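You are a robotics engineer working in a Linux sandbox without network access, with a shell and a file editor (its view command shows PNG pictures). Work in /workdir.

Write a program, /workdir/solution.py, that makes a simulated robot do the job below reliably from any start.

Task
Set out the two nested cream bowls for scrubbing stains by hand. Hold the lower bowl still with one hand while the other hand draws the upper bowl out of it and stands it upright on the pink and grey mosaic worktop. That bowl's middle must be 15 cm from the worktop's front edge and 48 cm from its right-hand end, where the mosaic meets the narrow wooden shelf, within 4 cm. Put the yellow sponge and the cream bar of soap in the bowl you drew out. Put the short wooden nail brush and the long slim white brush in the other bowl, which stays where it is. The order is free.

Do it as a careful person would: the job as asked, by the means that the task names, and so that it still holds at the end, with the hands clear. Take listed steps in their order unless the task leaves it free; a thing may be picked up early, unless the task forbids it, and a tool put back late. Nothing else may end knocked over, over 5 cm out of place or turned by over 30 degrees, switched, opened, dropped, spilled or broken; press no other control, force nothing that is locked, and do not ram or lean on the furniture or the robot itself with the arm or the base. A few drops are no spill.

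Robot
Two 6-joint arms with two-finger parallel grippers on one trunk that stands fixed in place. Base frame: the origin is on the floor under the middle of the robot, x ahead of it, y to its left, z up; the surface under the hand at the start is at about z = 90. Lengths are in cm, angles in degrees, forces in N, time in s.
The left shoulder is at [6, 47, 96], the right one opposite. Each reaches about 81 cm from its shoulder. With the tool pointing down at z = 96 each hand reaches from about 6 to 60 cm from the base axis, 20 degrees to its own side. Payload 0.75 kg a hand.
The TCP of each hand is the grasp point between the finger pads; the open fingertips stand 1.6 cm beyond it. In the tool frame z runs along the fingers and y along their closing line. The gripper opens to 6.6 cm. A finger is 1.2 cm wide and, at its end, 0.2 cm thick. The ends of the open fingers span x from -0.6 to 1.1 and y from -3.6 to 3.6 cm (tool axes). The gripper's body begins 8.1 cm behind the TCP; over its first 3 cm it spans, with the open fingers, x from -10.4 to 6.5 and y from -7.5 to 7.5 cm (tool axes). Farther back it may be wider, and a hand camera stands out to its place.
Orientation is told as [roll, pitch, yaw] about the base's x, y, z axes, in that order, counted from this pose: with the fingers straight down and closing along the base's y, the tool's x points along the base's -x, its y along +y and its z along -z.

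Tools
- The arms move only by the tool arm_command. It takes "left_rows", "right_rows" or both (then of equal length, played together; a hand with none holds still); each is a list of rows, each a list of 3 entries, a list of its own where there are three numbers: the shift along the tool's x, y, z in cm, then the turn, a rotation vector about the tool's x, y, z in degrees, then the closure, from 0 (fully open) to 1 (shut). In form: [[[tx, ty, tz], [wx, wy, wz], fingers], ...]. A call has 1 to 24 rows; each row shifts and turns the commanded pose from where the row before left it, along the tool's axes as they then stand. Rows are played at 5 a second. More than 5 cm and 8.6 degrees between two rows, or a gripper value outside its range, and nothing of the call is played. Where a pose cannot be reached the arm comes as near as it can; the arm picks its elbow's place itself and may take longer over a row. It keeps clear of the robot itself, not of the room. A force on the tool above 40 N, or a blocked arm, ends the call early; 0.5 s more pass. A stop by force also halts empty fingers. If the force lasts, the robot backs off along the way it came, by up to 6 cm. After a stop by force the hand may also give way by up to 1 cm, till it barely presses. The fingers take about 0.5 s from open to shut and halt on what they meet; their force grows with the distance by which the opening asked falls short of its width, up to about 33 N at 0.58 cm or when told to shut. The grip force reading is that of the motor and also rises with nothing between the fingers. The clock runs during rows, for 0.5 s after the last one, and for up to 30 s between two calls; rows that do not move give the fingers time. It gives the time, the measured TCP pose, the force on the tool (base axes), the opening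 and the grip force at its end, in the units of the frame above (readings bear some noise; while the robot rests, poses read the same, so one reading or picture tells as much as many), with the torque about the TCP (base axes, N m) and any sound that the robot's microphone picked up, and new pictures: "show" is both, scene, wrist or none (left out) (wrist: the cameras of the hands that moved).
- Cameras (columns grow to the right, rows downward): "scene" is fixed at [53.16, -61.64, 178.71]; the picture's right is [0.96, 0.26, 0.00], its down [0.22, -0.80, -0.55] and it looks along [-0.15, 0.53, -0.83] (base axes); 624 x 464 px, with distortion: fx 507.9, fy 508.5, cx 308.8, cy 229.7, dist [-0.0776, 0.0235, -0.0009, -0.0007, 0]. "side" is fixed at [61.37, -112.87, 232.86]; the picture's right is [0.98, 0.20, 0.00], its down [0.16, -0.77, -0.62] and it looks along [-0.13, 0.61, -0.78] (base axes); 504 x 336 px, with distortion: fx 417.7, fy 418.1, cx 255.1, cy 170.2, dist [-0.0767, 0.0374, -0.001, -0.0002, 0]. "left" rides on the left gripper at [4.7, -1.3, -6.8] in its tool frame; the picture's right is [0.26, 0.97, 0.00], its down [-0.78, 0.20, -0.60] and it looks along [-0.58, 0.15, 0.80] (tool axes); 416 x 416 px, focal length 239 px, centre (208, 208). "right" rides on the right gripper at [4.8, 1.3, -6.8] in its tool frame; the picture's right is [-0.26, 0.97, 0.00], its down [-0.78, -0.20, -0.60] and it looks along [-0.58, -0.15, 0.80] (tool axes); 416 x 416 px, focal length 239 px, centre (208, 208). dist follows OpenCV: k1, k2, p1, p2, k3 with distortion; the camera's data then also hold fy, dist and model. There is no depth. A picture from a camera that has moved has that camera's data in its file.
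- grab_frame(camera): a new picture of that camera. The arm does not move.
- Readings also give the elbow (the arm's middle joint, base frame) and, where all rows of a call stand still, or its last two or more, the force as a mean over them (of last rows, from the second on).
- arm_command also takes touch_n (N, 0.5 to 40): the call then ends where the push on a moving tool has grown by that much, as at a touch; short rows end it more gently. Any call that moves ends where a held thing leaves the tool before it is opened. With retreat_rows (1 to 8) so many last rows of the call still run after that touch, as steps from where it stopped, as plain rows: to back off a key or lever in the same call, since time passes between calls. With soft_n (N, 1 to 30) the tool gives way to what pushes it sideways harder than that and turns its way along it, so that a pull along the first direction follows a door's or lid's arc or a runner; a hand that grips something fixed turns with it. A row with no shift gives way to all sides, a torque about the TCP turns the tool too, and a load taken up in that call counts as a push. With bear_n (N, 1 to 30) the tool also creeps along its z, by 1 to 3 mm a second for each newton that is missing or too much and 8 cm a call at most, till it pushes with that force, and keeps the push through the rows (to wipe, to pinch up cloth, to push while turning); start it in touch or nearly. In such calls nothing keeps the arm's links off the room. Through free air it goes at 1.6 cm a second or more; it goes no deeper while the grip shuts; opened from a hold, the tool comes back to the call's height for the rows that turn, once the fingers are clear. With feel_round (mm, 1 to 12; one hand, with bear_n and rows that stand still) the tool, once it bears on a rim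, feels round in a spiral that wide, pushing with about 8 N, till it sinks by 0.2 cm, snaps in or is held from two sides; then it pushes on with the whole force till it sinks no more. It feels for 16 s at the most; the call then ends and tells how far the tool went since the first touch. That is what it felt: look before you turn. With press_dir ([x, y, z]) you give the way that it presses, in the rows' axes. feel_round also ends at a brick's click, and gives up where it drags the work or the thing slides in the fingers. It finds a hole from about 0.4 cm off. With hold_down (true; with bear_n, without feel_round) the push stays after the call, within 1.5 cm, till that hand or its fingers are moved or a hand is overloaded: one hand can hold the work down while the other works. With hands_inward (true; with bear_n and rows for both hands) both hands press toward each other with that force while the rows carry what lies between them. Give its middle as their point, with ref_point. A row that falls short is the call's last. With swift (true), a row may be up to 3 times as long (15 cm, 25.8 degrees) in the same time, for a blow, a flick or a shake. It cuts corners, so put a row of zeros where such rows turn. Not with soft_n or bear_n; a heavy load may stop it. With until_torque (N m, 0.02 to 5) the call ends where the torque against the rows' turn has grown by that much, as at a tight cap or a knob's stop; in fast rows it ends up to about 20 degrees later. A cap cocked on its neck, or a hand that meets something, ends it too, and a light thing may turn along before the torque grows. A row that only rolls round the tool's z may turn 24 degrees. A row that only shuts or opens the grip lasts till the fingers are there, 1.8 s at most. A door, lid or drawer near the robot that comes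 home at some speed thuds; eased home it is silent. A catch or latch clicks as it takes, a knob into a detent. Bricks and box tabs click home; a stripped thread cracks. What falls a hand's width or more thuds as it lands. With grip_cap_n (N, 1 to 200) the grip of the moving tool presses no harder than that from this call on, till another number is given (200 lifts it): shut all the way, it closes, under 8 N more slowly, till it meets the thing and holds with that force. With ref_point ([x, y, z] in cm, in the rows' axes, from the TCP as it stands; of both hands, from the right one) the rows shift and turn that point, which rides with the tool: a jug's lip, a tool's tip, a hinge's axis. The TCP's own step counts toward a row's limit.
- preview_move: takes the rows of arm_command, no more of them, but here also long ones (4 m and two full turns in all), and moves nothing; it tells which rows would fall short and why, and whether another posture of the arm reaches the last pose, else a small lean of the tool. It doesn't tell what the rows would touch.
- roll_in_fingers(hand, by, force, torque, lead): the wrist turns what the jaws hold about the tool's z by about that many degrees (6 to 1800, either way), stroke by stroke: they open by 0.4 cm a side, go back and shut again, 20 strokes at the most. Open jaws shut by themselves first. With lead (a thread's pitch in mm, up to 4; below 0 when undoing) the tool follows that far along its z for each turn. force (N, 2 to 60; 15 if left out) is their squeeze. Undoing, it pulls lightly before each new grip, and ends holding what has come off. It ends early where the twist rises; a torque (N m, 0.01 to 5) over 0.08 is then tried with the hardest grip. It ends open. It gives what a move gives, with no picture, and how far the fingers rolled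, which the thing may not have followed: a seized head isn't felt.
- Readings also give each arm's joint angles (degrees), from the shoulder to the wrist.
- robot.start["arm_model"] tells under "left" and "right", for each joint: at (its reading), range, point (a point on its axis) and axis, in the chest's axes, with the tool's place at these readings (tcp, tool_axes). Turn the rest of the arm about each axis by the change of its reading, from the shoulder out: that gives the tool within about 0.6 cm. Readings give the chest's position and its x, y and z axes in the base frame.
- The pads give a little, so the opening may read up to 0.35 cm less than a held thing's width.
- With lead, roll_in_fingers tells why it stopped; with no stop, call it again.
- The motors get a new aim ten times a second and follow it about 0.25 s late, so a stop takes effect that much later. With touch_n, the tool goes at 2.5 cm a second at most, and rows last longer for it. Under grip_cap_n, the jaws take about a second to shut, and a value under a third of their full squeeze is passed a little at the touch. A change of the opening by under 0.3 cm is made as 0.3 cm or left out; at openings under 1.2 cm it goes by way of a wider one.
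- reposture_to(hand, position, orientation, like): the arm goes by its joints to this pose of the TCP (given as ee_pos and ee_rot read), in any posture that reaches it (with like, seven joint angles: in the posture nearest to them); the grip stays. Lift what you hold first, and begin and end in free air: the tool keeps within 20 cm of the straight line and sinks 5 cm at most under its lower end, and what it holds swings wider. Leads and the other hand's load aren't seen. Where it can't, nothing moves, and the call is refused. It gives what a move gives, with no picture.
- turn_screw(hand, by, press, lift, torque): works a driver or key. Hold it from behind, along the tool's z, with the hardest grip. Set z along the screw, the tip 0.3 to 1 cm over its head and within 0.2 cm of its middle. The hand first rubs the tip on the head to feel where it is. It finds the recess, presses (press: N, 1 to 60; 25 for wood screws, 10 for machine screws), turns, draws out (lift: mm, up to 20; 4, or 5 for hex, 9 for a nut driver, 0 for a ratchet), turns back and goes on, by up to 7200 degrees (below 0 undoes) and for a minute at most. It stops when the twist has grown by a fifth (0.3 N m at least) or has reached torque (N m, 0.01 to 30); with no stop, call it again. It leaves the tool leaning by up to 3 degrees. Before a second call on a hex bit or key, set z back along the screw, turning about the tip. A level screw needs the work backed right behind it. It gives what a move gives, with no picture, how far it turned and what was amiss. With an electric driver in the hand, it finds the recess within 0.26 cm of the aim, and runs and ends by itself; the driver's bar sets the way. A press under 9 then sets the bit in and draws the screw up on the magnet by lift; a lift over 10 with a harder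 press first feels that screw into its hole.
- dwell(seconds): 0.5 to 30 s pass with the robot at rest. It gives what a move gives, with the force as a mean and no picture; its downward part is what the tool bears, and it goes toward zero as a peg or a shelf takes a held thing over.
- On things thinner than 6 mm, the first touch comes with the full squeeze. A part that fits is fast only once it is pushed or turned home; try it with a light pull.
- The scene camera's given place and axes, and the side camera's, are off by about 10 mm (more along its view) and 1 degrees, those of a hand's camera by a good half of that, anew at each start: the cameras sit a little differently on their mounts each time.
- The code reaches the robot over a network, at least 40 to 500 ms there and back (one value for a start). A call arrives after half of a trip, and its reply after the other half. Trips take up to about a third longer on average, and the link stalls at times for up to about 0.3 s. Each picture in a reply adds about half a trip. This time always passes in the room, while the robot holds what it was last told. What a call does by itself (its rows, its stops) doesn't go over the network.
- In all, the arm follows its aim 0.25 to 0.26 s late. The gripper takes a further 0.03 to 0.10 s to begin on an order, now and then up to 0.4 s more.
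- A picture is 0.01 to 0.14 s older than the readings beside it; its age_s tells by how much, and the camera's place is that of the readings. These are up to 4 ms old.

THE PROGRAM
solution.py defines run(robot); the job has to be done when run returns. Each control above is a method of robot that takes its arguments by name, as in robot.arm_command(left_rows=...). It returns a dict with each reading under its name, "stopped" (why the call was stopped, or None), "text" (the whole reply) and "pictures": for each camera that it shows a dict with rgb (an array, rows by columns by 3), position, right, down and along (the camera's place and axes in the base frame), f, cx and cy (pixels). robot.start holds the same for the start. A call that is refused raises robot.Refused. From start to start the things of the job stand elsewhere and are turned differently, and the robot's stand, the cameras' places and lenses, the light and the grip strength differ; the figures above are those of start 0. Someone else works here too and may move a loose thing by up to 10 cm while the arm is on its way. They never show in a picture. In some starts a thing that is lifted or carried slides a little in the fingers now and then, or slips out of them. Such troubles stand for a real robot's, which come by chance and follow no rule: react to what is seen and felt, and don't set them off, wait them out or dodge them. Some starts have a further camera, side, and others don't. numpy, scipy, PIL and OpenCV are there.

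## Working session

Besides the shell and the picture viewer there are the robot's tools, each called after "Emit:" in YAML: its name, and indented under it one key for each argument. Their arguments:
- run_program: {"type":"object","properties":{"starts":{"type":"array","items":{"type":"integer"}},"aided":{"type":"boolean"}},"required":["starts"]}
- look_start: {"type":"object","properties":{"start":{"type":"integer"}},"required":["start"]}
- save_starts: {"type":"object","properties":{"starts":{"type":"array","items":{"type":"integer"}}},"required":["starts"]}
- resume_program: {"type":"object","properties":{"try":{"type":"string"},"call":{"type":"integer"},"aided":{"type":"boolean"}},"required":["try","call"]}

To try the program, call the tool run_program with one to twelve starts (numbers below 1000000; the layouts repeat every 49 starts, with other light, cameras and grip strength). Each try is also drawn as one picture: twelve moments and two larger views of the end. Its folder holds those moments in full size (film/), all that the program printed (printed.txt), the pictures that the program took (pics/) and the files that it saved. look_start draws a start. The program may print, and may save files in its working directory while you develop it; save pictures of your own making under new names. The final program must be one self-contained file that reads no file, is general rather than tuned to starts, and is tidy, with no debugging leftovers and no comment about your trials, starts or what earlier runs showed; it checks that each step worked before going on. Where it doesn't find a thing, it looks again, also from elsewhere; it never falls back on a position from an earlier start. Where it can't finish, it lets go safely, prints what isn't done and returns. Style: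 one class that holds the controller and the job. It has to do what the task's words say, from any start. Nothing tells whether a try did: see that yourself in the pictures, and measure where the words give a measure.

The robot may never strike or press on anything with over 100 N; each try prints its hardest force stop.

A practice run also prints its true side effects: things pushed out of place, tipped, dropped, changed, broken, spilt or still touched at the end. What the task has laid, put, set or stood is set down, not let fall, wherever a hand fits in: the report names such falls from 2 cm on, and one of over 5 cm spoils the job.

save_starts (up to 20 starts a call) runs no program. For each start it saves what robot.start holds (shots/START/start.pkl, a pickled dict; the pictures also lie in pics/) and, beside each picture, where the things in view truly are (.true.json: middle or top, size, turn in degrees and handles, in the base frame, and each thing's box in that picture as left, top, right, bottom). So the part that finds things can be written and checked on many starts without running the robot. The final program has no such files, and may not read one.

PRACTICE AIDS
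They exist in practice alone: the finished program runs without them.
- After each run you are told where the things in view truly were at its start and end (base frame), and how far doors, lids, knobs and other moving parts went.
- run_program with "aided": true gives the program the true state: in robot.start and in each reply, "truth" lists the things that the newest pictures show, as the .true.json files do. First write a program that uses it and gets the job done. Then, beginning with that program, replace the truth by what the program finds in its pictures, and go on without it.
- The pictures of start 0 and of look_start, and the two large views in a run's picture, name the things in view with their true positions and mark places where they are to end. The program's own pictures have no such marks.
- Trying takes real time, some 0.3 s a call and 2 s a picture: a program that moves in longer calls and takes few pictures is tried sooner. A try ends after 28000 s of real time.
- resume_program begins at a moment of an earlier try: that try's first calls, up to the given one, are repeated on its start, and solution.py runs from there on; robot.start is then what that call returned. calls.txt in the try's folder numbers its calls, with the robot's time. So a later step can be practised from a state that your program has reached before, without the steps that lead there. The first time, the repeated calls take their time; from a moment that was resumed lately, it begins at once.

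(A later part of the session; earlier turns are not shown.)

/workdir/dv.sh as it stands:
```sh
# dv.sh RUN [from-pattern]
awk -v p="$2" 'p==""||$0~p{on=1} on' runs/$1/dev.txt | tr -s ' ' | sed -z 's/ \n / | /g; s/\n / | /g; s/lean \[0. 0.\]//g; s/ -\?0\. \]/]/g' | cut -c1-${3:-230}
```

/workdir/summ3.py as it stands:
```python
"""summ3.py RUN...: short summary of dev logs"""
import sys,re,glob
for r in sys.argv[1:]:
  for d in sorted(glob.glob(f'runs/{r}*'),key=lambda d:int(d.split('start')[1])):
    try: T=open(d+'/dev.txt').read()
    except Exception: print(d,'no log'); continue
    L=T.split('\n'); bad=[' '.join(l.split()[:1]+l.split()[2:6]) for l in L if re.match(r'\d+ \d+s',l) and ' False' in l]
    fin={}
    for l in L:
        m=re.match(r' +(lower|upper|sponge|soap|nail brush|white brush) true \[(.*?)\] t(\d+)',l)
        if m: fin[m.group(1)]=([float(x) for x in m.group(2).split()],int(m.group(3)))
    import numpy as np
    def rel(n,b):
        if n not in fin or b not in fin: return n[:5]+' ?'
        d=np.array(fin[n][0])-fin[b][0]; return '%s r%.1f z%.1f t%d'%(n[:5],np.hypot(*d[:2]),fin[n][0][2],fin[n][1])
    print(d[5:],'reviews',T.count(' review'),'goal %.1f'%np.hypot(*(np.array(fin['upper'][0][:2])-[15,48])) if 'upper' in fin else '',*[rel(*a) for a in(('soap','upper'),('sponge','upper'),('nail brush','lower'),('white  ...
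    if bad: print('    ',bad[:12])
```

Emit:
run_program:
  starts: [2,14,8,9,10,11,12,13]
  aided: true

```text
start 2: the program ran to its end; ended at 265 s after 197 calls; force stops 0; side effects: none; picture: runs/020_start2/film.png
truly, at the start (base frame, cm): cereal bowl middle [43.1, -1.0, 93.4], turned -90.0 degrees; cereal bowl middle [43.1, -1.0, 95.9], turned -108.0 degrees; mosaic worktop top [54.0, 4.0, 90.0], turned -90.0 degrees; nail brush middle [52.0, -27.3, 91.7], turned -164.0 degrees; stain brush middle [32.7, -21.4, 91.3], turned 171.0 degrees; sponge middle [56.0, 16.5, 91.4]; soap bar middle [52.4, 34.3, 91.0], turned -71.0 degrees
truly, at the end (base frame, cm): cereal bowl middle [42.9, -0.3, 93.4], turned -96.0 degrees; cereal bowl middle [41.2, 18.5, 93.4], turned -112.0 degrees; mosaic worktop top [54.0, 4.0, 90.0], turned -90.0 degrees; nail brush middle [42.4, -0.3, 93.5], turned -106.0 degrees; stain brush middle [45.3, 1.6, 96.2], turned 169.0 degrees; sponge middle [40.9, 17.9, 95.3]; soap bar middle [41.2, 18.5, 92.8], turned -75.0 degrees; soap box lid middle [70.5, -41.2, 90.4], turned -90.0 degrees
truly, parts that move: tap lever turns from 0 (shut) to 90 (open) degrees: 0 at the start, 0 to 0 on the way, 0 at the end; tap spout turns from 0 (shut) to 40 (open) degrees: 0 at the start, 0 to 0 on the way, 0 at the end

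start 14: the program ran to its end; ended at 286 s after 206 calls; force stops 0; side effects: none; picture: runs/020_start14/film.png
truly, at the start (base frame, cm): cereal bowl middle [48.3, 4.0, 93.4], turned -90.0 degrees; cereal bowl middle [48.3, 4.0, 95.9], turned -108.0 degrees; mosaic worktop top [59.0, 9.0, 90.0], turned -90.0 degrees; nail brush middle [57.6, -9.8, 91.7], turned 166.0 degrees; stain brush middle [46.8, -22.4, 91.3], turned 89.0 degrees; sponge middle [61.0, 21.5, 91.4]; soap bar middle [48.0, 40.9, 91.0], turned 96.0 degrees
truly, at the end (base frame, cm): cereal bowl middle [49.1, 4.8, 93.4], turned -84.0 degrees; cereal bowl middle [47.1, 23.9, 93.4], turned -104.0 degrees; mosaic worktop top [59.0, 9.0, 90.0], turned -90.0 degrees; nail brush middle [48.9, 4.0, 93.5], turned -136.0 degrees; stain brush middle [50.0, 6.8, 96.7], turned 98.0 degrees; sponge middle [47.0, 24.1, 95.3]; soap bar middle [47.1, 23.8, 92.8], turned 105.0 degrees
truly, parts that move: washer start button slides from 0 (shut) to 2 (open) mm: -0 at the start, -0 to -0 on the way, -0 at the end; tap lever turns from 0 (shut) to 90 (open) degrees: 0 at the start, 0 to 0 on the way, 0 at the end; tap spout turns from 0 (shut) to 40 (open) degrees: 0 at the start, 0 to 0 on the way, 0 at the end

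start 8: the program ran to its end; ended at 293 s after 215 calls; force stops 0; side effects: none; picture: runs/020_start8/film.png
truly, at the start (base frame, cm): cereal bowl middle [37.5, -6.0, 93.4], turned -90.0 degrees; cereal bowl middle [37.5, -6.0, 95.9], turned -108.0 degrees; mosaic worktop top [49.0, -1.0, 90.0], turned -90.0 degrees; nail brush middle [42.5, -19.0, 91.7], turned -90.0 degrees; stain brush middle [28.3, -26.6, 91.2], turned -90.0 degrees; sponge middle [51.0, 11.5, 91.4]; soap bar middle [42.5, 30.2, 91.0], turned 100.0 degrees; tap spout middle [70.5, 54.1, 114.8], turned to 0.0 degrees (shut 0.0, open 40.0); soap box lid middle [65.5, -46.2, 90.4], turned -90.0 degrees
truly, at the end (base frame, cm): cereal bowl middle [37.1, -5.6, 93.4], turned -91.0 degrees; cereal bowl middle [36.2, 13.3, 93.4], turned -109.0 degrees; mosaic worktop top [49.0, -1.0, 90.0], turned -90.0 degrees; nail brush middle [37.0, -5.0, 93.6], turned -165.0 degrees; stain brush middle [36.7, -4.1, 96.2], turned -159.0 degrees; sponge middle [36.0, 14.5, 95.2]; soap bar middle [36.2, 13.1, 92.8], turned 29.0 degrees; soap box lid middle [65.5, -46.2, 90.4], turned -90.0 degrees
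truly, parts that move: tap spout turns from 0 (shut) to 40 (open) degrees: 0 at the start, 0 to 0 on the way, 0 at the end; tap lever turns from 0 (shut) to 90 (open) degrees: 0 at the start, 0 to 0 on the way, 0 at the end

start 9: the program ran to its end; ended at 386 s after 216 calls; force stops 0; side effects: none; picture: runs/020_start9/film.png
truly, at the start (base frame, cm): cereal bowl middle [38.3, -6.0, 93.4], turned -90.0 degrees; cereal bowl middle [38.3, -6.0, 95.9], turned -108.0 degrees; mosaic worktop top [49.0, -1.0, 90.0], turned -90.0 degrees; nail brush middle [55.0, -21.2, 91.7], turned -144.0 degrees; stain brush middle [30.8, -21.4, 91.3], turned -118.0 degrees; sponge middle [51.0, 11.5, 91.4]; soap bar middle [42.5, 30.0, 91.0], turned -88.0 degrees
truly, at the end (base frame, cm): cereal bowl middle [38.1, -5.7, 93.4], turned -90.0 degrees; cereal bowl middle [36.9, 13.5, 93.4], turned -107.0 degrees; mosaic worktop top [49.0, -1.0, 90.0], turned -90.0 degrees; nail brush middle [38.1, -6.1, 93.5], turned 180.0 degrees; stain brush middle [38.2, -7.4, 96.3], turned 1.0 degrees; sponge middle [35.7, 12.9, 95.2]; soap bar middle [36.9, 13.8, 92.8], turned -88.0 degrees; soap box lid middle [65.5, -46.2, 90.4], turned -90.0 degrees
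truly, parts that move: tap lever turns from 0 (shut) to 90 (open) degrees: 0 at the start, 0 to 0 on the way, 0 at the end; tap spout turns from 0 (shut) to 40 (open) degrees: 0 at the start, 0 to 0 on the way, 0 at the end

start 10: the program ran to its end; ended at 302 s after 207 calls; force stops 0; side effects: none; picture: runs/020_start10/film.png
truly, at the start (base frame, cm): cereal bowl middle [38.3, -6.0, 93.4], turned -90.0 degrees; cereal bowl middle [38.3, -6.0, 95.9], turned -108.0 degrees; mosaic worktop top [49.0, -1.0, 90.0], turned -90.0 degrees; nail brush middle [42.9, -31.3, 91.7], turned -92.0 degrees; stain brush middle [28.5, -19.7, 91.2], turned -104.0 degrees; sponge middle [51.0, 11.5, 91.4]; soap bar middle [43.1, 30.4, 91.0], turned 24.0 degrees; detergent drawer middle [35.0, 13.2, 77.9], slid to 0.0 (shut 0.0, open 15.0); soap box lid middle [65.5, -46.2, 90.4], turned -90.0 degrees
truly, at the end (base frame, cm): cereal bowl middle [38.2, -5.6, 93.4], turned -90.0 degrees; cereal bowl middle [36.6, 13.9, 93.4], turned -107.0 degrees; mosaic worktop top [49.0, -1.0, 90.0], turned -90.0 degrees; nail brush middle [37.9, -6.0, 93.5], turned -162.0 degrees; stain brush middle [40.8, -4.6, 96.1], turned 70.0 degrees; sponge middle [36.2, 13.7, 95.2]; soap bar middle [36.6, 13.7, 92.8], turned 31.0 degrees; detergent drawer middle [35.0, 13.2, 77.9], slid to 0.0 (shut 0.0, open 15.0); washer option button middle [26.3, -17.6, 73.9], slid to -0.0 (shut 0.0, open 0.2); washer spin button middle [26.3, -13.4, 73.9], slid to -0.0 (shut 0.0, open 0.2); washer temperature button middle [26.3, -9.2, 73.9], slid to -0.0 (shut 0.0, open 0.2); soap box lid middle [65.5, -46.2, 90.4], turned -90.0 degrees; washer power button middle [26.3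, 2.2, 73.9], slid to -0.0 (shut 0.0, open 0.2); washer programme button middle [26.3, -5.0, 73.9], slid to -0.0 (shut 0.0, open 0.2)
truly, parts that move: detergent drawer slides from 0 (shut) to 150 (open) mm: 0 at the start, 0 to 0 on the way, 0 at the end; washer power button slides from 0 (shut) to 2 (open) mm: -0 at the start, -0 to -0 on the way, -0 at the end; washer start button slides from 0 (shut) to 2 (open) mm: -0 at the start, -0 to -0 on the way, -0 at the end; washer option button slides from 0 (shut) to 2 (open) mm: -0 at the start, -0 to -0 on the way, -0 at the end; washer spin button slides from 0 (shut) to 2 (open) mm: -0 at the start, -0 to -0 on the way, -0 at the end; washer temperature button slides from 0 (shut) to 2 (open) mm: -0 at the start, -0 to -0 on the way, -0 at the end; washer programme button slides from 0 (shut) to 2 (open) mm: -0 at the start, -0 to -0 on the way, -0 at the end; tap lever turns from 0 (shut) to 90 (open) degrees: 0 at the start, 0 to 0 on the way, 0 at the end

start 11: the program ran to its end; ended at 333 s after 196 calls; force stops 0; side effects: none; picture: runs/020_start11/film.png
truly, at the start (base frame, cm): cereal bowl middle [37.1, -6.0, 93.4], turned -90.0 degrees; cereal bowl middle [37.1, -6.0, 95.9], turned -108.0 degrees; mosaic worktop top [49.0, -1.0, 90.0], turned -90.0 degrees; nail brush middle [51.4, -23.4, 91.7], turned -95.0 degrees; stain brush middle [31.9, -21.9, 91.3], turned 89.0 degrees; sponge middle [51.0, 11.5, 91.4]; soap bar middle [42.6, 28.2, 91.0], turned 171.0 degrees
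truly, at the end (base frame, cm): cereal bowl middle [36.9, -5.7, 93.4], turned -90.0 degrees; cereal bowl middle [36.2, 13.7, 93.4], turned -109.0 degrees; mosaic worktop top [49.0, -1.0, 90.0], turned -90.0 degrees; nail brush middle [36.7, -6.1, 93.5], turned 179.0 degrees; stain brush middle [37.5, -7.1, 96.3], turned 16.0 degrees; sponge middle [35.7, 13.3, 95.2]; soap bar middle [36.2, 13.7, 92.8], turned 31.0 degrees; soap box lid middle [65.5, -46.2, 90.4], turned -90.0 degrees
truly, parts that move: tap spout turns from 0 (shut) to 40 (open) degrees: 0 at the start, 0 to 0 on the way, 0 at the end

start 12: the program ran to its end; ended at 352 s after 225 calls; force stops 0; side effects: none; picture: runs/020_start12/film.png
truly, at the start (base frame, cm): cereal bowl middle [37.5, -6.0, 93.4], turned -90.0 degrees; cereal bowl middle [37.5, -6.0, 95.9], turned -108.0 degrees; mosaic worktop top [49.0, -1.0, 90.0], turned -90.0 degrees; nail brush middle [31.4, -20.8, 91.7], turned 8.0 degrees; stain brush middle [33.9, -27.8, 91.3], turned 73.0 degrees; sponge middle [51.0, 11.5, 91.4]; soap bar middle [48.5, 27.7, 91.0], turned 7.0 degrees
truly, at the end (base frame, cm): cereal bowl middle [37.5, -5.8, 93.4], turned -90.0 degrees; cereal bowl middle [36.8, 13.9, 93.4], turned -109.0 degrees; mosaic worktop top [49.0, -1.0, 90.0], turned -90.0 degrees; nail brush middle [37.8, -6.2, 93.6], turned 44.0 degrees; stain brush middle [39.1, -3.9, 96.2], turned 101.0 degrees; sponge middle [37.3, 14.2, 95.3]; soap bar middle [36.9, 13.9, 92.8], turned 90.0 degrees; soap box lid middle [65.5, -46.2, 90.4], turned -90.0 degrees
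truly, parts that move: tap lever turns from 0 (shut) to 90 (open) degrees: 0 at the start, 0 to 0 on the way, 0 at the end; tap spout turns from 0 (shut) to 40 (open) degrees: 0 at the start, 0 to 0 on the way, 0 at the end

start 13: the program ran to its end; ended at 288 s after 212 calls; force stops 0; side effects: none; picture: runs/020_start13/film.png
truly, at the start (base frame, cm): cereal bowl middle [37.0, -6.0, 93.4], turned -90.0 degrees; cereal bowl middle [37.0, -6.0, 95.9], turned -108.0 degrees; mosaic worktop top [49.0, -1.0, 90.0], turned -90.0 degrees; nail brush middle [55.5, -16.6, 91.7], turned 27.0 degrees; stain brush middle [34.4, -28.4, 91.3], turned -32.0 degrees; sponge middle [51.0, 11.5, 91.4]; soap bar middle [29.4, 28.7, 91.0], turned -137.0 degrees; tap spout middle [70.5, 54.1, 114.8], turned to 0.0 degrees (shut 0.0, open 40.0)
truly, at the end (base frame, cm): cereal bowl middle [36.9, -5.8, 93.4], turned -91.0 degrees; cereal bowl middle [36.1, 13.6, 93.4], turned -111.0 degrees; mosaic worktop top [49.0, -1.0, 90.0], turned -90.0 degrees; nail brush middle [36.7, -6.3, 93.5], turned 17.0 degrees; stain brush middle [39.4, -4.9, 96.2], turned 68.0 degrees; sponge middle [36.7, 13.7, 95.2]; soap bar middle [36.2, 13.5, 92.8], turned -150.0 degrees; soap box lid middle [65.5, -46.2, 90.4], turned -90.0 degrees
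truly, parts that move: tap spout turns from 0 (shut) to 40 (open) degrees: 0 at the start, 0 to 0 on the way, 0 at the end; tap lever turns from 0 (shut) to 90 (open) degrees: 0 at the start, 0 to 0 on the way, 0 at the end
```

```bash
cd /workdir && python summ3.py 020; grep -c "look .* False" runs/020*/dev.txt
```

```text
020_start2 | reviews | 6 | goal 1.9 | soap r0.0 z2.8 t1 | spong r0.7 z5.3 t0 | nail  r0.5 z3.5 t8 | white r3.1 z6.2 t19 | 0 stops | 
020_start8 | reviews | 6 | goal 1.8 | soap r0.2 z2.8 t3 | spong r1.2 z5.2 t0 | nail  r0.6 z3.6 t11 | white r1.6 z6.2 t21 | 0 stops | 
     ['126 look left False']
020_start9 | reviews | 6 | goal 1.2 | soap r0.3 z2.8 t4 | spong r1.3 z5.2 t0 | nail  r0.4 z3.5 t7 | white r1.7 z6.3 t16 | 0 stops | 
     ['109 look left False', '110 watch_bowl left upper bowl']
020_start10 | reviews | 7 | goal 1.7 | soap r0.2 z2.8 t2 | spong r0.4 z5.2 t0 | nail  r0.5 z3.5 t9 | white r2.8 z6.1 t20 | 0 stops | 
     ['166 watch right white brush', '166 take right white brush']
020_start11 | reviews | 6 | goal 1.9 | soap r0.0 z2.8 t1 | spong r0.6 z5.2 t0 | nail  r0.4 z3.5 t8 | white r1.5 z6.3 t16 | 0 stops | 
020_start12 | reviews | 7 | goal 1.5 | soap r0.1 z2.8 t2 | spong r0.6 z5.3 t0 | nail  r0.5 z3.6 t9 | white r2.5 z6.2 t19 | 1 stops | 
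     ['35 look left False']
020_start13 | reviews | 7 | goal 2.0 | soap r0.1 z2.8 t1 | spong r0.6 z5.2 t0 | nail  r0.5 z3.5 t8 | white r2.7 z6.2 t20 | 0 stops | 
     ['77 watch left soap False', '77 take left soap False']
020_start14 | reviews | 6 | goal 1.3 | soap r0.1 z2.8 t1 | spong r0.2 z5.3 t0 | nail  r0.8 z3.5 t16 | white r2.2 z6.7 t47 | 0 stops | 
runs/020_start10/dev.txt:0
runs/020_start11/dev.txt:0
runs/020_start12/dev.txt:1
runs/020_start13/dev.txt:0
runs/020_start14/dev.txt:0
runs/020_start2/dev.txt:0
runs/020_start8/dev.txt:1
runs/020_start9/dev.txt:1
```

Emit:
run_program:
  starts: [15,16,17,18,19,20,21,22,23,24]
  aided: true

```text
start 15: the program ran to its end; ended at 313 s after 217 calls; force stops 0; side effects: none; picture: runs/021_start15/film.png
truly, at the start (base frame, cm): cereal bowl middle [44.4, -6.0, 93.4], turned -90.0 degrees; cereal bowl middle [44.4, -6.0, 95.9], turned -108.0 degrees; mosaic worktop top [54.0, -1.0, 90.0], turned -90.0 degrees; nail brush middle [62.6, -24.9, 91.7], turned 93.0 degrees; stain brush middle [37.4, -24.5, 91.3], turned -126.0 degrees; sponge middle [56.0, 11.5, 91.4]; soap bar middle [49.7, 30.0, 91.0], turned -2.0 degrees
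truly, at the end (base frame, cm): cereal bowl middle [44.2, -5.6, 93.4], turned -82.0 degrees; cereal bowl middle [41.4, 13.2, 93.4], turned -103.0 degrees; mosaic worktop top [54.0, -1.0, 90.0], turned -90.0 degrees; nail brush middle [43.7, -5.7, 93.5], turned 21.0 degrees; stain brush middle [46.1, -2.2, 96.1], turned 109.0 degrees; sponge middle [41.1, 13.0, 95.2]; soap bar middle [41.5, 13.3, 92.8], turned -150.0 degrees; soap box lid middle [70.5, -46.2, 90.4], turned -90.0 degrees
truly, parts that move: tap spout turns from 0 (shut) to 40 (open) degrees: 0 at the start, 0 to 0 on the way, 0 at the end

start 16: the program ran to its end; ended at 289 s after 195 calls; force stops 0; side effects: none; picture: runs/021_start16/film.png
truly, at the start (base frame, cm): cereal bowl middle [43.3, -6.0, 93.4], turned -90.0 degrees; cereal bowl middle [43.3, -6.0, 95.9], turned -108.0 degrees; mosaic worktop top [54.0, -1.0, 90.0], turned -90.0 degrees; nail brush middle [43.9, -20.7, 91.7], turned 14.0 degrees; stain brush middle [36.3, -30.3, 91.3], turned -77.0 degrees; sponge middle [56.0, 11.5, 91.4]; soap bar middle [55.6, 28.4, 91.0], turned 3.0 degrees
truly, at the end (base frame, cm): cereal bowl middle [43.3, -5.7, 93.4], turned -90.0 degrees; cereal bowl middle [41.7, 13.4, 93.4], turned -105.0 degrees; mosaic worktop top [54.0, -1.0, 90.0], turned -90.0 degrees; nail brush middle [42.9, -5.4, 93.5], turned 60.0 degrees; stain brush middle [42.0, -7.6, 96.2], turned -75.0 degrees; sponge middle [41.7, 13.4, 95.3]; soap bar middle [41.5, 13.3, 92.8], turned 30.0 degrees; soap box lid middle [70.5, -46.2, 90.4], turned -90.0 degrees
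truly, parts that move: tap lever turns from 0 (shut) to 90 (open) degrees: 0 at the start, 0 to 0 on the way, 0 at the end; tap spout turns from 0 (shut) to 40 (open) degrees: 0 at the start, 0 to 0 on the way, 0 at the end

start 17: the program ran to its end; ended at 356 s after 214 calls; force stops 0; side effects: none; picture: runs/021_start17/film.png
truly, at the start (base frame, cm): cereal bowl middle [41.0, -6.0, 93.4], turned -90.0 degrees; cereal bowl middle [41.0, -6.0, 95.9], turned -108.0 degrees; mosaic worktop top [49.0, -1.0, 90.0], turned -90.0 degrees; nail brush middle [56.4, -24.4, 91.7], turned 40.0 degrees; stain brush middle [29.6, -27.9, 91.3], turned 92.0 degrees; sponge middle [51.0, 11.5, 91.4]; soap bar middle [37.6, 30.2, 91.0], turned 155.0 degrees; soap box lid middle [65.5, -46.2, 90.4], turned -90.0 degrees
truly, at the end (base frame, cm): cereal bowl middle [41.1, -6.0, 93.4], turned -89.0 degrees; cereal bowl middle [36.8, 13.2, 93.4], turned -104.0 degrees; mosaic worktop top [49.0, -1.0, 90.0], turned -90.0 degrees; nail brush middle [41.6, -6.0, 93.5], turned 61.0 degrees; stain brush middle [41.8, -4.0, 96.5], turned 109.0 degrees; sponge middle [37.4, 13.4, 95.3]; soap bar middle [36.8, 13.2, 92.8], turned 91.0 degrees; soap box lid middle [65.5, -46.2, 90.4], turned -90.0 degrees
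truly, parts that move: tap lever turns from 0 (shut) to 90 (open) degrees: 0 at the start, 0 to 0 on the way, 0 at the end; tap spout turns from 0 (shut) to 40 (open) degrees: 0 at the start, 0 to 0 on the way, 0 at the end; worktop light switch turns from 0 (shut) to 12 (open) degrees: 0 at the start, 0 to 0 on the way, 0 at the end

start 18: the program ran to its end; ended at 267 s after 202 calls; force stops 0; side effects: none; picture: runs/021_start18/film.png
truly, at the start (base frame, cm): cereal bowl middle [38.1, -1.0, 93.4], turned -90.0 degrees; cereal bowl middle [38.1, -1.0, 95.9], turned -108.0 degrees; mosaic worktop top [49.0, 4.0, 90.0], turned -90.0 degrees; nail brush middle [34.7, -19.4, 91.7], turned 41.0 degrees; stain brush middle [49.5, -25.8, 91.3], turned 55.0 degrees; sponge middle [51.0, 16.5, 91.4]; soap bar middle [44.5, 32.8, 91.0], turned -154.0 degrees; soap box lid middle [65.5, -41.2, 90.4], turned -90.0 degrees
truly, at the end (base frame, cm): cereal bowl middle [37.9, -0.4, 93.4], turned -86.0 degrees; cereal bowl middle [36.5, 18.7, 93.4], turned -106.0 degrees; mosaic worktop top [49.0, 4.0, 90.0], turned -90.0 degrees; nail brush middle [37.6, -0.2, 93.5], turned 60.0 degrees; stain brush middle [37.1, 0.7, 96.3], turned -119.0 degrees; sponge middle [36.4, 19.1, 95.2]; soap bar middle [36.4, 18.5, 92.8], turned -151.0 degrees; soap box lid middle [65.5, -41.2, 90.4], turned -90.0 degrees
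truly, parts that move: tap lever turns from 0 (shut) to 90 (open) degrees: 0 at the start, 0 to 0 on the way, 0 at the end; tap spout turns from 0 (shut) to 40 (open) degrees: 0 at the start, 0 to 0 on the way, 0 at the end; worktop light switch turns from 0 (shut) to 12 (open) degrees: 0 at the start, 0 to 0 on the way, 0 at the end; ceiling light switch turns from 0 (shut) to 12 (open) degrees: 0 at the start, 0 to 0 on the way, 0 at the end

start 19: the program ran to its end; ended at 285 s after 204 calls; force stops 0; side effects: none; picture: runs/021_start19/film.png
truly, at the start (base frame, cm): cereal bowl middle [38.2, -1.0, 93.4], turned -90.0 degrees; cereal bowl middle [38.2, -1.0, 95.9], turned -108.0 degrees; mosaic worktop top [49.0, 4.0, 90.0], turned -90.0 degrees; nail brush middle [42.1, -15.2, 91.7], turned 8.0 degrees; stain brush middle [30.1, -24.1, 91.2], turned 9.0 degrees; sponge middle [51.0, 16.5, 91.4]; soap bar middle [34.3, 34.5, 91.0], turned -63.0 degrees; soap box lid middle [65.5, -41.2, 90.4], turned -90.0 degrees
truly, at the end (base frame, cm): cereal bowl middle [38.5, -0.8, 93.4], turned -89.0 degrees; cereal bowl middle [36.8, 18.8, 93.4], turned -107.0 degrees; mosaic worktop top [49.0, 4.0, 90.0], turned -90.0 degrees; nail brush middle [38.9, -0.6, 93.5], turned 28.0 degrees; stain brush middle [38.2, -2.8, 96.8], turned 16.0 degrees; sponge middle [36.8, 19.5, 95.2]; soap bar middle [36.8, 18.7, 92.8], turned -149.0 degrees; soap box lid middle [65.5, -41.2, 90.4], turned -90.0 degrees
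truly, parts that move: tap lever turns from 0 (shut) to 90 (open) degrees: 0 at the start, 0 to 0 on the way, 0 at the end; tap spout turns from 0 (shut) to 40 (open) degrees: 0 at the start, 0 to 0 on the way, 0 at the end

start 20: the program ran to its end; ended at 372 s after 259 calls; force stops 0; side effects: none; picture: runs/021_start20/film.png
truly, at the start (base frame, cm): cereal bowl middle [43.3, -6.0, 93.4], turned -90.0 degrees; cereal bowl middle [43.3, -6.0, 95.9], turned -108.0 degrees; mosaic worktop top [54.0, -1.0, 90.0], turned -90.0 degrees; nail brush middle [52.6, -22.6, 91.7], turned 88.0 degrees; stain brush middle [35.6, -30.2, 91.3], turned 71.0 degrees; sponge middle [56.0, 11.5, 91.4]; soap bar middle [39.7, 27.6, 91.0], turned 124.0 degrees
truly, at the end (base frame, cm): cereal bowl middle [43.4, -5.9, 93.4], turned -90.0 degrees; cereal bowl middle [40.2, 11.9, 93.4], turned -121.0 degrees; mosaic worktop top [54.0, -1.0, 90.0], turned -90.0 degrees; nail brush middle [43.0, -5.9, 93.5], turned 59.0 degrees; stain brush middle [46.2, -3.7, 96.0], turned 171.0 degrees; sponge middle [49.8, 7.4, 93.0]; soap bar middle [40.3, 12.0, 92.8], turned 107.0 degrees; soap box lid middle [70.5, -46.2, 90.4], turned -90.0 degrees
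truly, parts that move: tap lever turns from 0 (shut) to 90 (open) degrees: 0 at the start, 0 to 0 on the way, 0 at the end
there is no way to take the sponge; looking again
there is no way to take the sponge; looking again
Not done: the sponge is not in the upper bowl

start 21: the program ran to its end; ended at 364 s after 213 calls; force stops 0; side effects: none; picture: runs/021_start21/film.png
truly, at the start (base frame, cm): cereal bowl middle [38.9, -6.0, 93.4], turned -90.0 degrees; cereal bowl middle [38.9, -6.0, 95.9], turned -108.0 degrees; mosaic worktop top [49.0, -1.0, 90.0], turned -90.0 degrees; nail brush middle [42.0, -31.8, 91.7], turned -160.0 degrees; stain brush middle [30.8, -28.8, 91.2], turned 26.0 degrees; sponge middle [51.0, 11.5, 91.4]; soap bar middle [50.3, 30.1, 91.0], turned -107.0 degrees; tap spout middle [70.5, 54.1, 114.8], turned to 0.0 degrees (shut 0.0, open 40.0)
truly, at the end (base frame, cm): cereal bowl middle [38.8, -5.6, 93.4], turned -90.0 degrees; cereal bowl middle [36.6, 13.8, 93.4], turned -107.0 degrees; mosaic worktop top [49.0, -1.0, 90.0], turned -90.0 degrees; nail brush middle [38.8, -6.0, 93.5], turned -162.0 degrees; stain brush middle [41.0, -4.5, 96.2], turned 76.0 degrees; sponge middle [36.4, 13.3, 95.3]; soap bar middle [36.5, 13.8, 92.8], turned -150.0 degrees; soap box lid middle [65.5, -46.2, 90.4], turned -90.0 degrees
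truly, parts that move: tap spout turns from 0 (shut) to 40 (open) degrees: 0 at the start, 0 to 0 on the way, 0 at the end; tap lever turns from 0 (shut) to 90 (open) degrees: 0 at the start, 0 to 0 on the way, 0 at the end

start 22: the program ran to its end; ended at 331 s after 243 calls; force stops 0; side effects: none; picture: runs/021_start22/film.png
truly, at the start (base frame, cm): cereal bowl middle [37.9, -11.0, 93.4], turned -90.0 degrees; cereal bowl middle [37.9, -11.0, 95.9], turned -108.0 degrees; mosaic worktop top [49.0, -6.0, 90.0], turned -90.0 degrees; nail brush middle [47.5, -26.0, 91.7], turned 25.0 degrees; stain brush middle [38.2, -32.1, 91.3], turned -90.0 degrees; sponge middle [51.0, 6.5, 91.4]; soap bar middle [48.1, 23.1, 91.0], turned -112.0 degrees; tap spout middle [70.5, 49.1, 114.8], turned to 0.0 degrees (shut 0.0, open 40.0)
truly, at the end (base frame, cm): cereal bowl middle [37.9, -10.5, 93.4], turned -86.0 degrees; cereal bowl middle [36.7, 8.3, 93.4], turned -103.0 degrees; mosaic worktop top [49.0, -6.0, 90.0], turned -90.0 degrees; nail brush middle [38.2, -10.1, 93.6], turned -30.0 degrees; stain brush middle [35.6, -9.7, 96.2], turned -148.0 degrees; sponge middle [36.6, 8.9, 95.1]; soap bar middle [37.2, 7.9, 92.8], turned -147.0 degrees; soap box lid middle [65.5, -51.2, 90.4], turned -90.0 degrees
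truly, parts that move: tap spout turns from 0 (shut) to 40 (open) degrees: 0 at the start, 0 to 0 on the way, 0 at the end; tap lever turns from 0 (shut) to 90 (open) degrees: 0 at the start, 0 to 0 on the way, 0 at the end

start 23: the program ran to its end; ended at 352 s after 217 calls; force stops 0; side effects: none; picture: runs/021_start23/film.png
truly, at the start (base frame, cm): cereal bowl middle [37.8, -1.0, 93.4], turned -90.0 degrees; cereal bowl middle [37.8, -1.0, 95.9], turned -108.0 degrees; mosaic worktop top [49.0, 4.0, 90.0], turned -90.0 degrees; nail brush middle [39.5, -16.2, 91.7], turned 171.0 degrees; stain brush middle [35.9, -23.3, 91.3], turned 100.0 degrees; sponge middle [51.0, 16.5, 91.4]; soap bar middle [30.4, 33.2, 91.0], turned 23.0 degrees; soap box lid middle [65.5, -41.2, 90.4], turned -90.0 degrees
truly, at the end (base frame, cm): cereal bowl middle [37.9, -0.6, 93.4], turned -92.0 degrees; cereal bowl middle [36.1, 18.7, 93.4], turned -114.0 degrees; mosaic worktop top [49.0, 4.0, 90.0], turned -90.0 degrees; nail brush middle [37.5, -0.3, 93.5], turned -121.0 degrees; stain brush middle [40.5, 1.6, 96.1], turned 174.0 degrees; sponge middle [35.8, 19.1, 95.2]; soap bar middle [36.2, 18.5, 92.8], turned 30.0 degrees; soap box lid middle [65.5, -41.2, 90.4], turned -90.0 degrees
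truly, parts that move: tap lever turns from 0 (shut) to 90 (open) degrees: 0 at the start, 0 to 0 on the way, 0 at the end; tap spout turns from 0 (shut) to 40 (open) degrees: 0 at the start, 0 to 0 on the way, 0 at the end

start 24: the program ran to its end; ended at 357 s after 212 calls; force stops 0; side effects: none; picture: runs/021_start24/film.png
truly, at the start (base frame, cm): cereal bowl middle [37.3, -6.0, 93.4], turned -90.0 degrees; cereal bowl middle [37.3, -6.0, 95.9], turned -108.0 degrees; mosaic worktop top [49.0, -1.0, 90.0], turned -90.0 degrees; nail brush middle [49.7, -29.9, 91.7], turned -40.0 degrees; stain brush middle [32.2, -31.6, 91.3], turned 73.0 degrees; sponge middle [51.0, 11.5, 91.4]; soap bar middle [42.6, 27.5, 91.0], turned -90.0 degrees
truly, at the end (base frame, cm): cereal bowl middle [37.3, -5.5, 93.4], turned -86.0 degrees; cereal bowl middle [36.7, 13.7, 93.4], turned -103.0 degrees; mosaic worktop top [49.0, -1.0, 90.0], turned -90.0 degrees; nail brush middle [37.2, -5.9, 93.5], turned 2.0 degrees; stain brush middle [37.7, -6.9, 96.3], turned 17.0 degrees; sponge middle [36.3, 13.1, 95.3]; soap bar middle [36.7, 13.6, 92.8], turned -150.0 degrees; soap box lid middle [65.5, -46.2, 90.4], turned -90.0 degrees
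truly, parts that move: tap lever turns from 0 (shut) to 90 (open) degrees: 0 at the start, 0 to 0 on the way, 0 at the end; tap spout turns from 0 (shut) to 40 (open) degrees: 0 at the start, 0 to 0 on the way, 0 at the end
```

```bash
cd /workdir && python summ3.py 021; sh dv.sh 021_start20 "carry_bowl" 330 | cut -c1-330 | head -24; grep STOP runs/02[01]*/dev.txt
```

```text
021_start15 | reviews | 7 | goal 1.6 | soap r0.1 z2.8 t3 | spong r0.4 z5.2 t0 | nail  r0.5 z3.5 t9 | white r3.9 z6.1 t21 | 0 stops | 
     ['77 look left False', '79 watch left soap False', '79 take left soap False']
021_start16 | reviews | 6 | goal 1.4 | soap r0.2 z2.8 t2 | spong r0.0 z5.3 t0 | nail  r0.5 z3.5 t8 | white r2.3 z6.2 t21 | 0 stops | 
021_start17 | reviews | 7 | goal 1.2 | soap r0.0 z2.8 t1 | spong r0.6 z5.3 t0 | nail  r0.5 z3.5 t9 | white r2.1 z6.5 t42 | 0 stops | 
     ['76 watch left soap False', '76 take left soap False']
021_start18 | reviews | 6 | goal 1.7 | soap r0.2 z2.8 t2 | spong r0.4 z5.2 t0 | nail  r0.4 z3.5 t6 | white r1.4 z6.3 t64 | 0 stops | 
     ['182 look right False']
021_start19 | reviews | 6 | goal 1.4 | soap r0.1 z2.8 t2 | spong r0.7 z5.2 t0 | nail  r0.4 z3.5 t14 | white r2.0 z6.8 t18 | 0 stops | 
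021_start20 | reviews | 11 | goal 3.0 | soap r0.1 z2.8 t2 | spong r10.6 z3.0 t0 | nail  r0.4 z3.5 t7 | white r3.6 z6.0 t26 | 1 stops | 
     ['36 look left False', '117 look left False', '122 look left False', '129 take left sponge False', '138 look left False', '143 look left False', '151 take left sponge False', '160 look left False', '165 look left False', '170 take left sponge False']
021_start21 | reviews | 7 | goal 1.6 | soap r0.1 z2.8 t2 | spong r0.5 z5.3 t0 | nail  r0.4 z3.5 t7 | white r2.5 z6.2 t18 | 0 stops | 
     ['77 watch left soap False', '77 take left soap False']
021_start22 | reviews | 8 | goal 1.3 | soap r0.6 z2.8 t9 | spong r0.6 z5.1 t0 | nail  r0.5 z3.6 t8 | white r2.4 z6.2 t18 | 1 stops | 
     ['125 look left False', '130 look left False', '138 take left sponge False']
021_start23 | reviews | 6 | goal 2.0 | soap r0.2 z2.8 t2 | spong r0.5 z5.2 t0 | nail  r0.5 z3.5 t7 | white r3.4 z6.1 t27 | 0 stops | 
021_start24 | reviews | 7 | goal 1.5 | soap r0.1 z2.8 t2 | spong r0.7 z5.3 t0 | nail  r0.4 z3.5 t7 | white r1.5 z6.3 t20 | 0 stops | 
     ['37 look left False', '73 watch left soap False', '73 take left soap False', '153 look right False']
57 80s carry_bowl l [12.2 54.77 4.97] lag [-0.24 0.32 -0.7 ] w 0.37 r [16.52 22.26 6.07] lag [ 0.01 -0.08 0.43] w 0.61 | lower true [15.4 29.1 3.4] t0 err [-0.09 -0.01]  | upper true [14.1 48.1 3.9] t3 err [-0.28 0.01 -0.88] lean [ 0.5 -2.5]
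58 82s let_go left l [12.29 54.64 5.15] lag [-0.16 0.19 -0.53] w 2.58
60 85s let_go right r [16.51 22.26 6.07] lag [ 0. -0.08 0.43] w 1.63 | s lower 0.61 | f stack n4 0.38 | f lower n4 0.62 | s lower 0.61 | f lower n4 0.62 | s upper 1.28 | f upper n4 0.62 | s spong 1.56 | f spong n4 0.96 | s soap 1.60 | f soap n4 0.67 | s nail 1.46 | f nail n4 0.90 | s white 0.62 | f white n4 0.64
67 95s review upper bowl | lower true [15.4 29.1 3.4] t0 err [ 0.03 -0.09]  | sponge true [28. 46.5 1.4] t0 err [ 0.02 0.07] 0 | soap true [11.7 62.6 1. ] t0 err [-0.02 -0.18] -1 | nail brush true [24.6 12.4 1.7] t0 err [-0.1 0.08] -1 | white brush true [7.6 4.8 1.3] t0 err [0.06 0.26] -1 | upper true [14.2 47.9 3.4] t0 err [-0.
69 104s watch left soap True l [ 8.9 61.16 9.31] lag [-0.13 -0.05 0.14] w 6.56 | soap true [11.7 62.6 1. ] t0 err [ 0.02 -0.06] 0 | f soap n1 0.91
72 107s watch left soap True l [11.59 62.48 4.21] lag [-0.02 -0.12 0.12] w 6.56 | soap true [11.7 62.6 1. ] t0 err [ 0.11 -0.01] 0
76 116s take left soap True l [11.44 62.54 5.52] lag [0. 0. 0.] w 2.92 | soap true [11.6 62.6 1. ] t0 err [ 0.16 -0.09 4.85] -0
78 120s let_go left l [14.24 47.84 9.72] lag [ 0.15 -0. 0.25] w 5.17
79 121s lay left soap upper bowl l [14.23 47.84 9.7 ] lag [ 0.14 -0. 0.23] w 5.17 | soap true [11.6 62.6 1. ] t0 err [ 6.06 13.56 9.05] -4 | upper true [14.2 47.9 3.4] t0 err [-0.11 -0.06]  | s lower 0.57 | f lower n4 0.66 | s upper 1.26 | f upper n4 0.57 | s spong 1.54 | f spong n4 0.96 | s soap 1.60 | f soap n4 0.67 | s nail 1
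85 126s review soap | lower true [15.4 29.1 3.4] t0 err [ 0.05 -0.07]  | sponge true [28. 46.5 1.4] t0 err [ 0.02 0.06] 0 | soap true [11.6 62.6 1. ] t0 err [ 0. -0.15] -1 | nail brush true [24.6 12.4 1.7] t0 err [-0.1 0.08] -1 | white brush true [7.6 4.8 1.3] t0 err [0.09 0.25] -1 | upper true [14.2 47.9 3.4] t0 err [-0.15 -0.0
87 134s watch left soap True l [ 8.96 61.19 9.39] lag [ 0. -0.03 0.09] w 6.60 | soap true [11.6 62.6 1. ] t0 err [ 0.08 -0.03] 0 | f soap n1 0.91
90 137s watch left soap True l [11.33 62.51 4.1 ] lag [-0.03 -0.05 0.16] w 6.60 | soap true [11.6 62.6 1. ] t0 err [0.18 0.01] 0
94 146s take left soap True l [11.48 62.56 9.22] lag [-0.01 0.12 -0.25] w 4.73 | soap true [11.7 62.7 9.7] t1 err [ 0.26 -0.05 -0.15] -1 | f upper n1 0.95
96 148s watch_bowl left upper bowl True l [14.22 47.64 9.58] lag [0.02 0.21 0.09] w 4.73 | upper true [14.2 47.9 3.4] t0 err [-0.16 -0.11] 
108 162s let_go left l [14.17 47.83 2.5 ] lag [ 0.15 -0.05 0.88] w 5.17
109 164s lay left soap upper bowl l [14.18 47.9 9.3 ] lag [ 0.14 0.11 -0.16] w 5.17 | soap true [14.3 48. 2.8] t2 err [ 0.21 0.08] 1 | upper true [14.2 47.9 3.4] t0 err [-0.16 -0.11]  | s lower 0.58 | f lower n4 0.72 | s upper 1.41 | f upper n4 0.69 | s spong 1.54 | f spong n4 0.98 | s soap 0.02 | s nail 1.45 | f nail n4 0.89 | 
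115 168s has_filled upper bowl True | upper true [14.2 47.9 3.4] t0 err [-0.1 -0.2] 
115 168s review soap | lower true [15.4 29.1 3.4] t0 err [ 0.06 -0.06]  | sponge true [28. 46.5 1.4] t0 err [ 0.04 0.06] 0 | soap true [14.3 48. 2.8] t2 err [ 0.32 0.16 -0.09] 1 | nail brush true [24.6 12.4 1.7] t0 err [-0.1 0.08] -0 | white brush true [7.6 4.8 1.3] t0 err [0.07 0.26] -1 | upper true [14.2 47.9 3.4] t0 err [-0.1
117 180s look left False | f spong n2 0.90
119 180s watch left sponge True l [29.2 59.51 10.49] lag [-0.1 0.02 0.45] w 6.56 | sponge true [28. 46.5 1.4] t0 err [ 0.05 0.04] -0
122 184s look left False | f spong n2 0.77
124 184s watch left sponge True l [28.39 48.57 3.43] lag [0.26 0.17 0.75] w 6.56 | sponge true [27.3 45.8 1.4] t0 err [ 0.22 0.07] 2
129 192s take left sponge False l [27.75 45.7 2.42] lag [1.16 1.13 2.41] w 6.46 | sponge true [26.1 45.1 1.4] t0 err [ 0.92 -1.13] 2 | s lower 0.56 | f lower n4 0.69 | s upper 1.21 | f upper n4 0.69 | s spong 1.44 | f spong n4 0.85 | s soap 0.01 | s nail 1.46 | f nail n4 0.86 | s white 0.61 | f white n4 0.60
136 198s review sponge | lower true [15.4 29.1 3.4] t0 err [ 0.04 -0.07]  | sponge true [26.1 45.1 1.4] t0 err [ 0.06 0.05] 0 | soap true [13.6 47.6 2.8] t2 err [ 0.26 0.29 -0.09] 7 | nail brush true [24.6 12.4 1.7] t0 err [-0.11 0.08] -0 | white brush true [7.6 4.8 1.3] t0 err [0.09 0.26] -1 | upper true [13.6 47.4 3.4] t0 err 
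runs/020_start12/dev.txt:STOP 82 stopped in row 6 (left hand): the held thing left the tool; the commanded pose is now the measured one []
runs/021_start20/dev.txt:STOP 76 stopped in row 5 (left hand): the held thing left the tool; the commanded pose is now the measured one []
runs/021_start22/dev.txt:STOP 83 stopped in row 6 (left hand): the held thing left the tool; the commanded pose is now the measured one []
```

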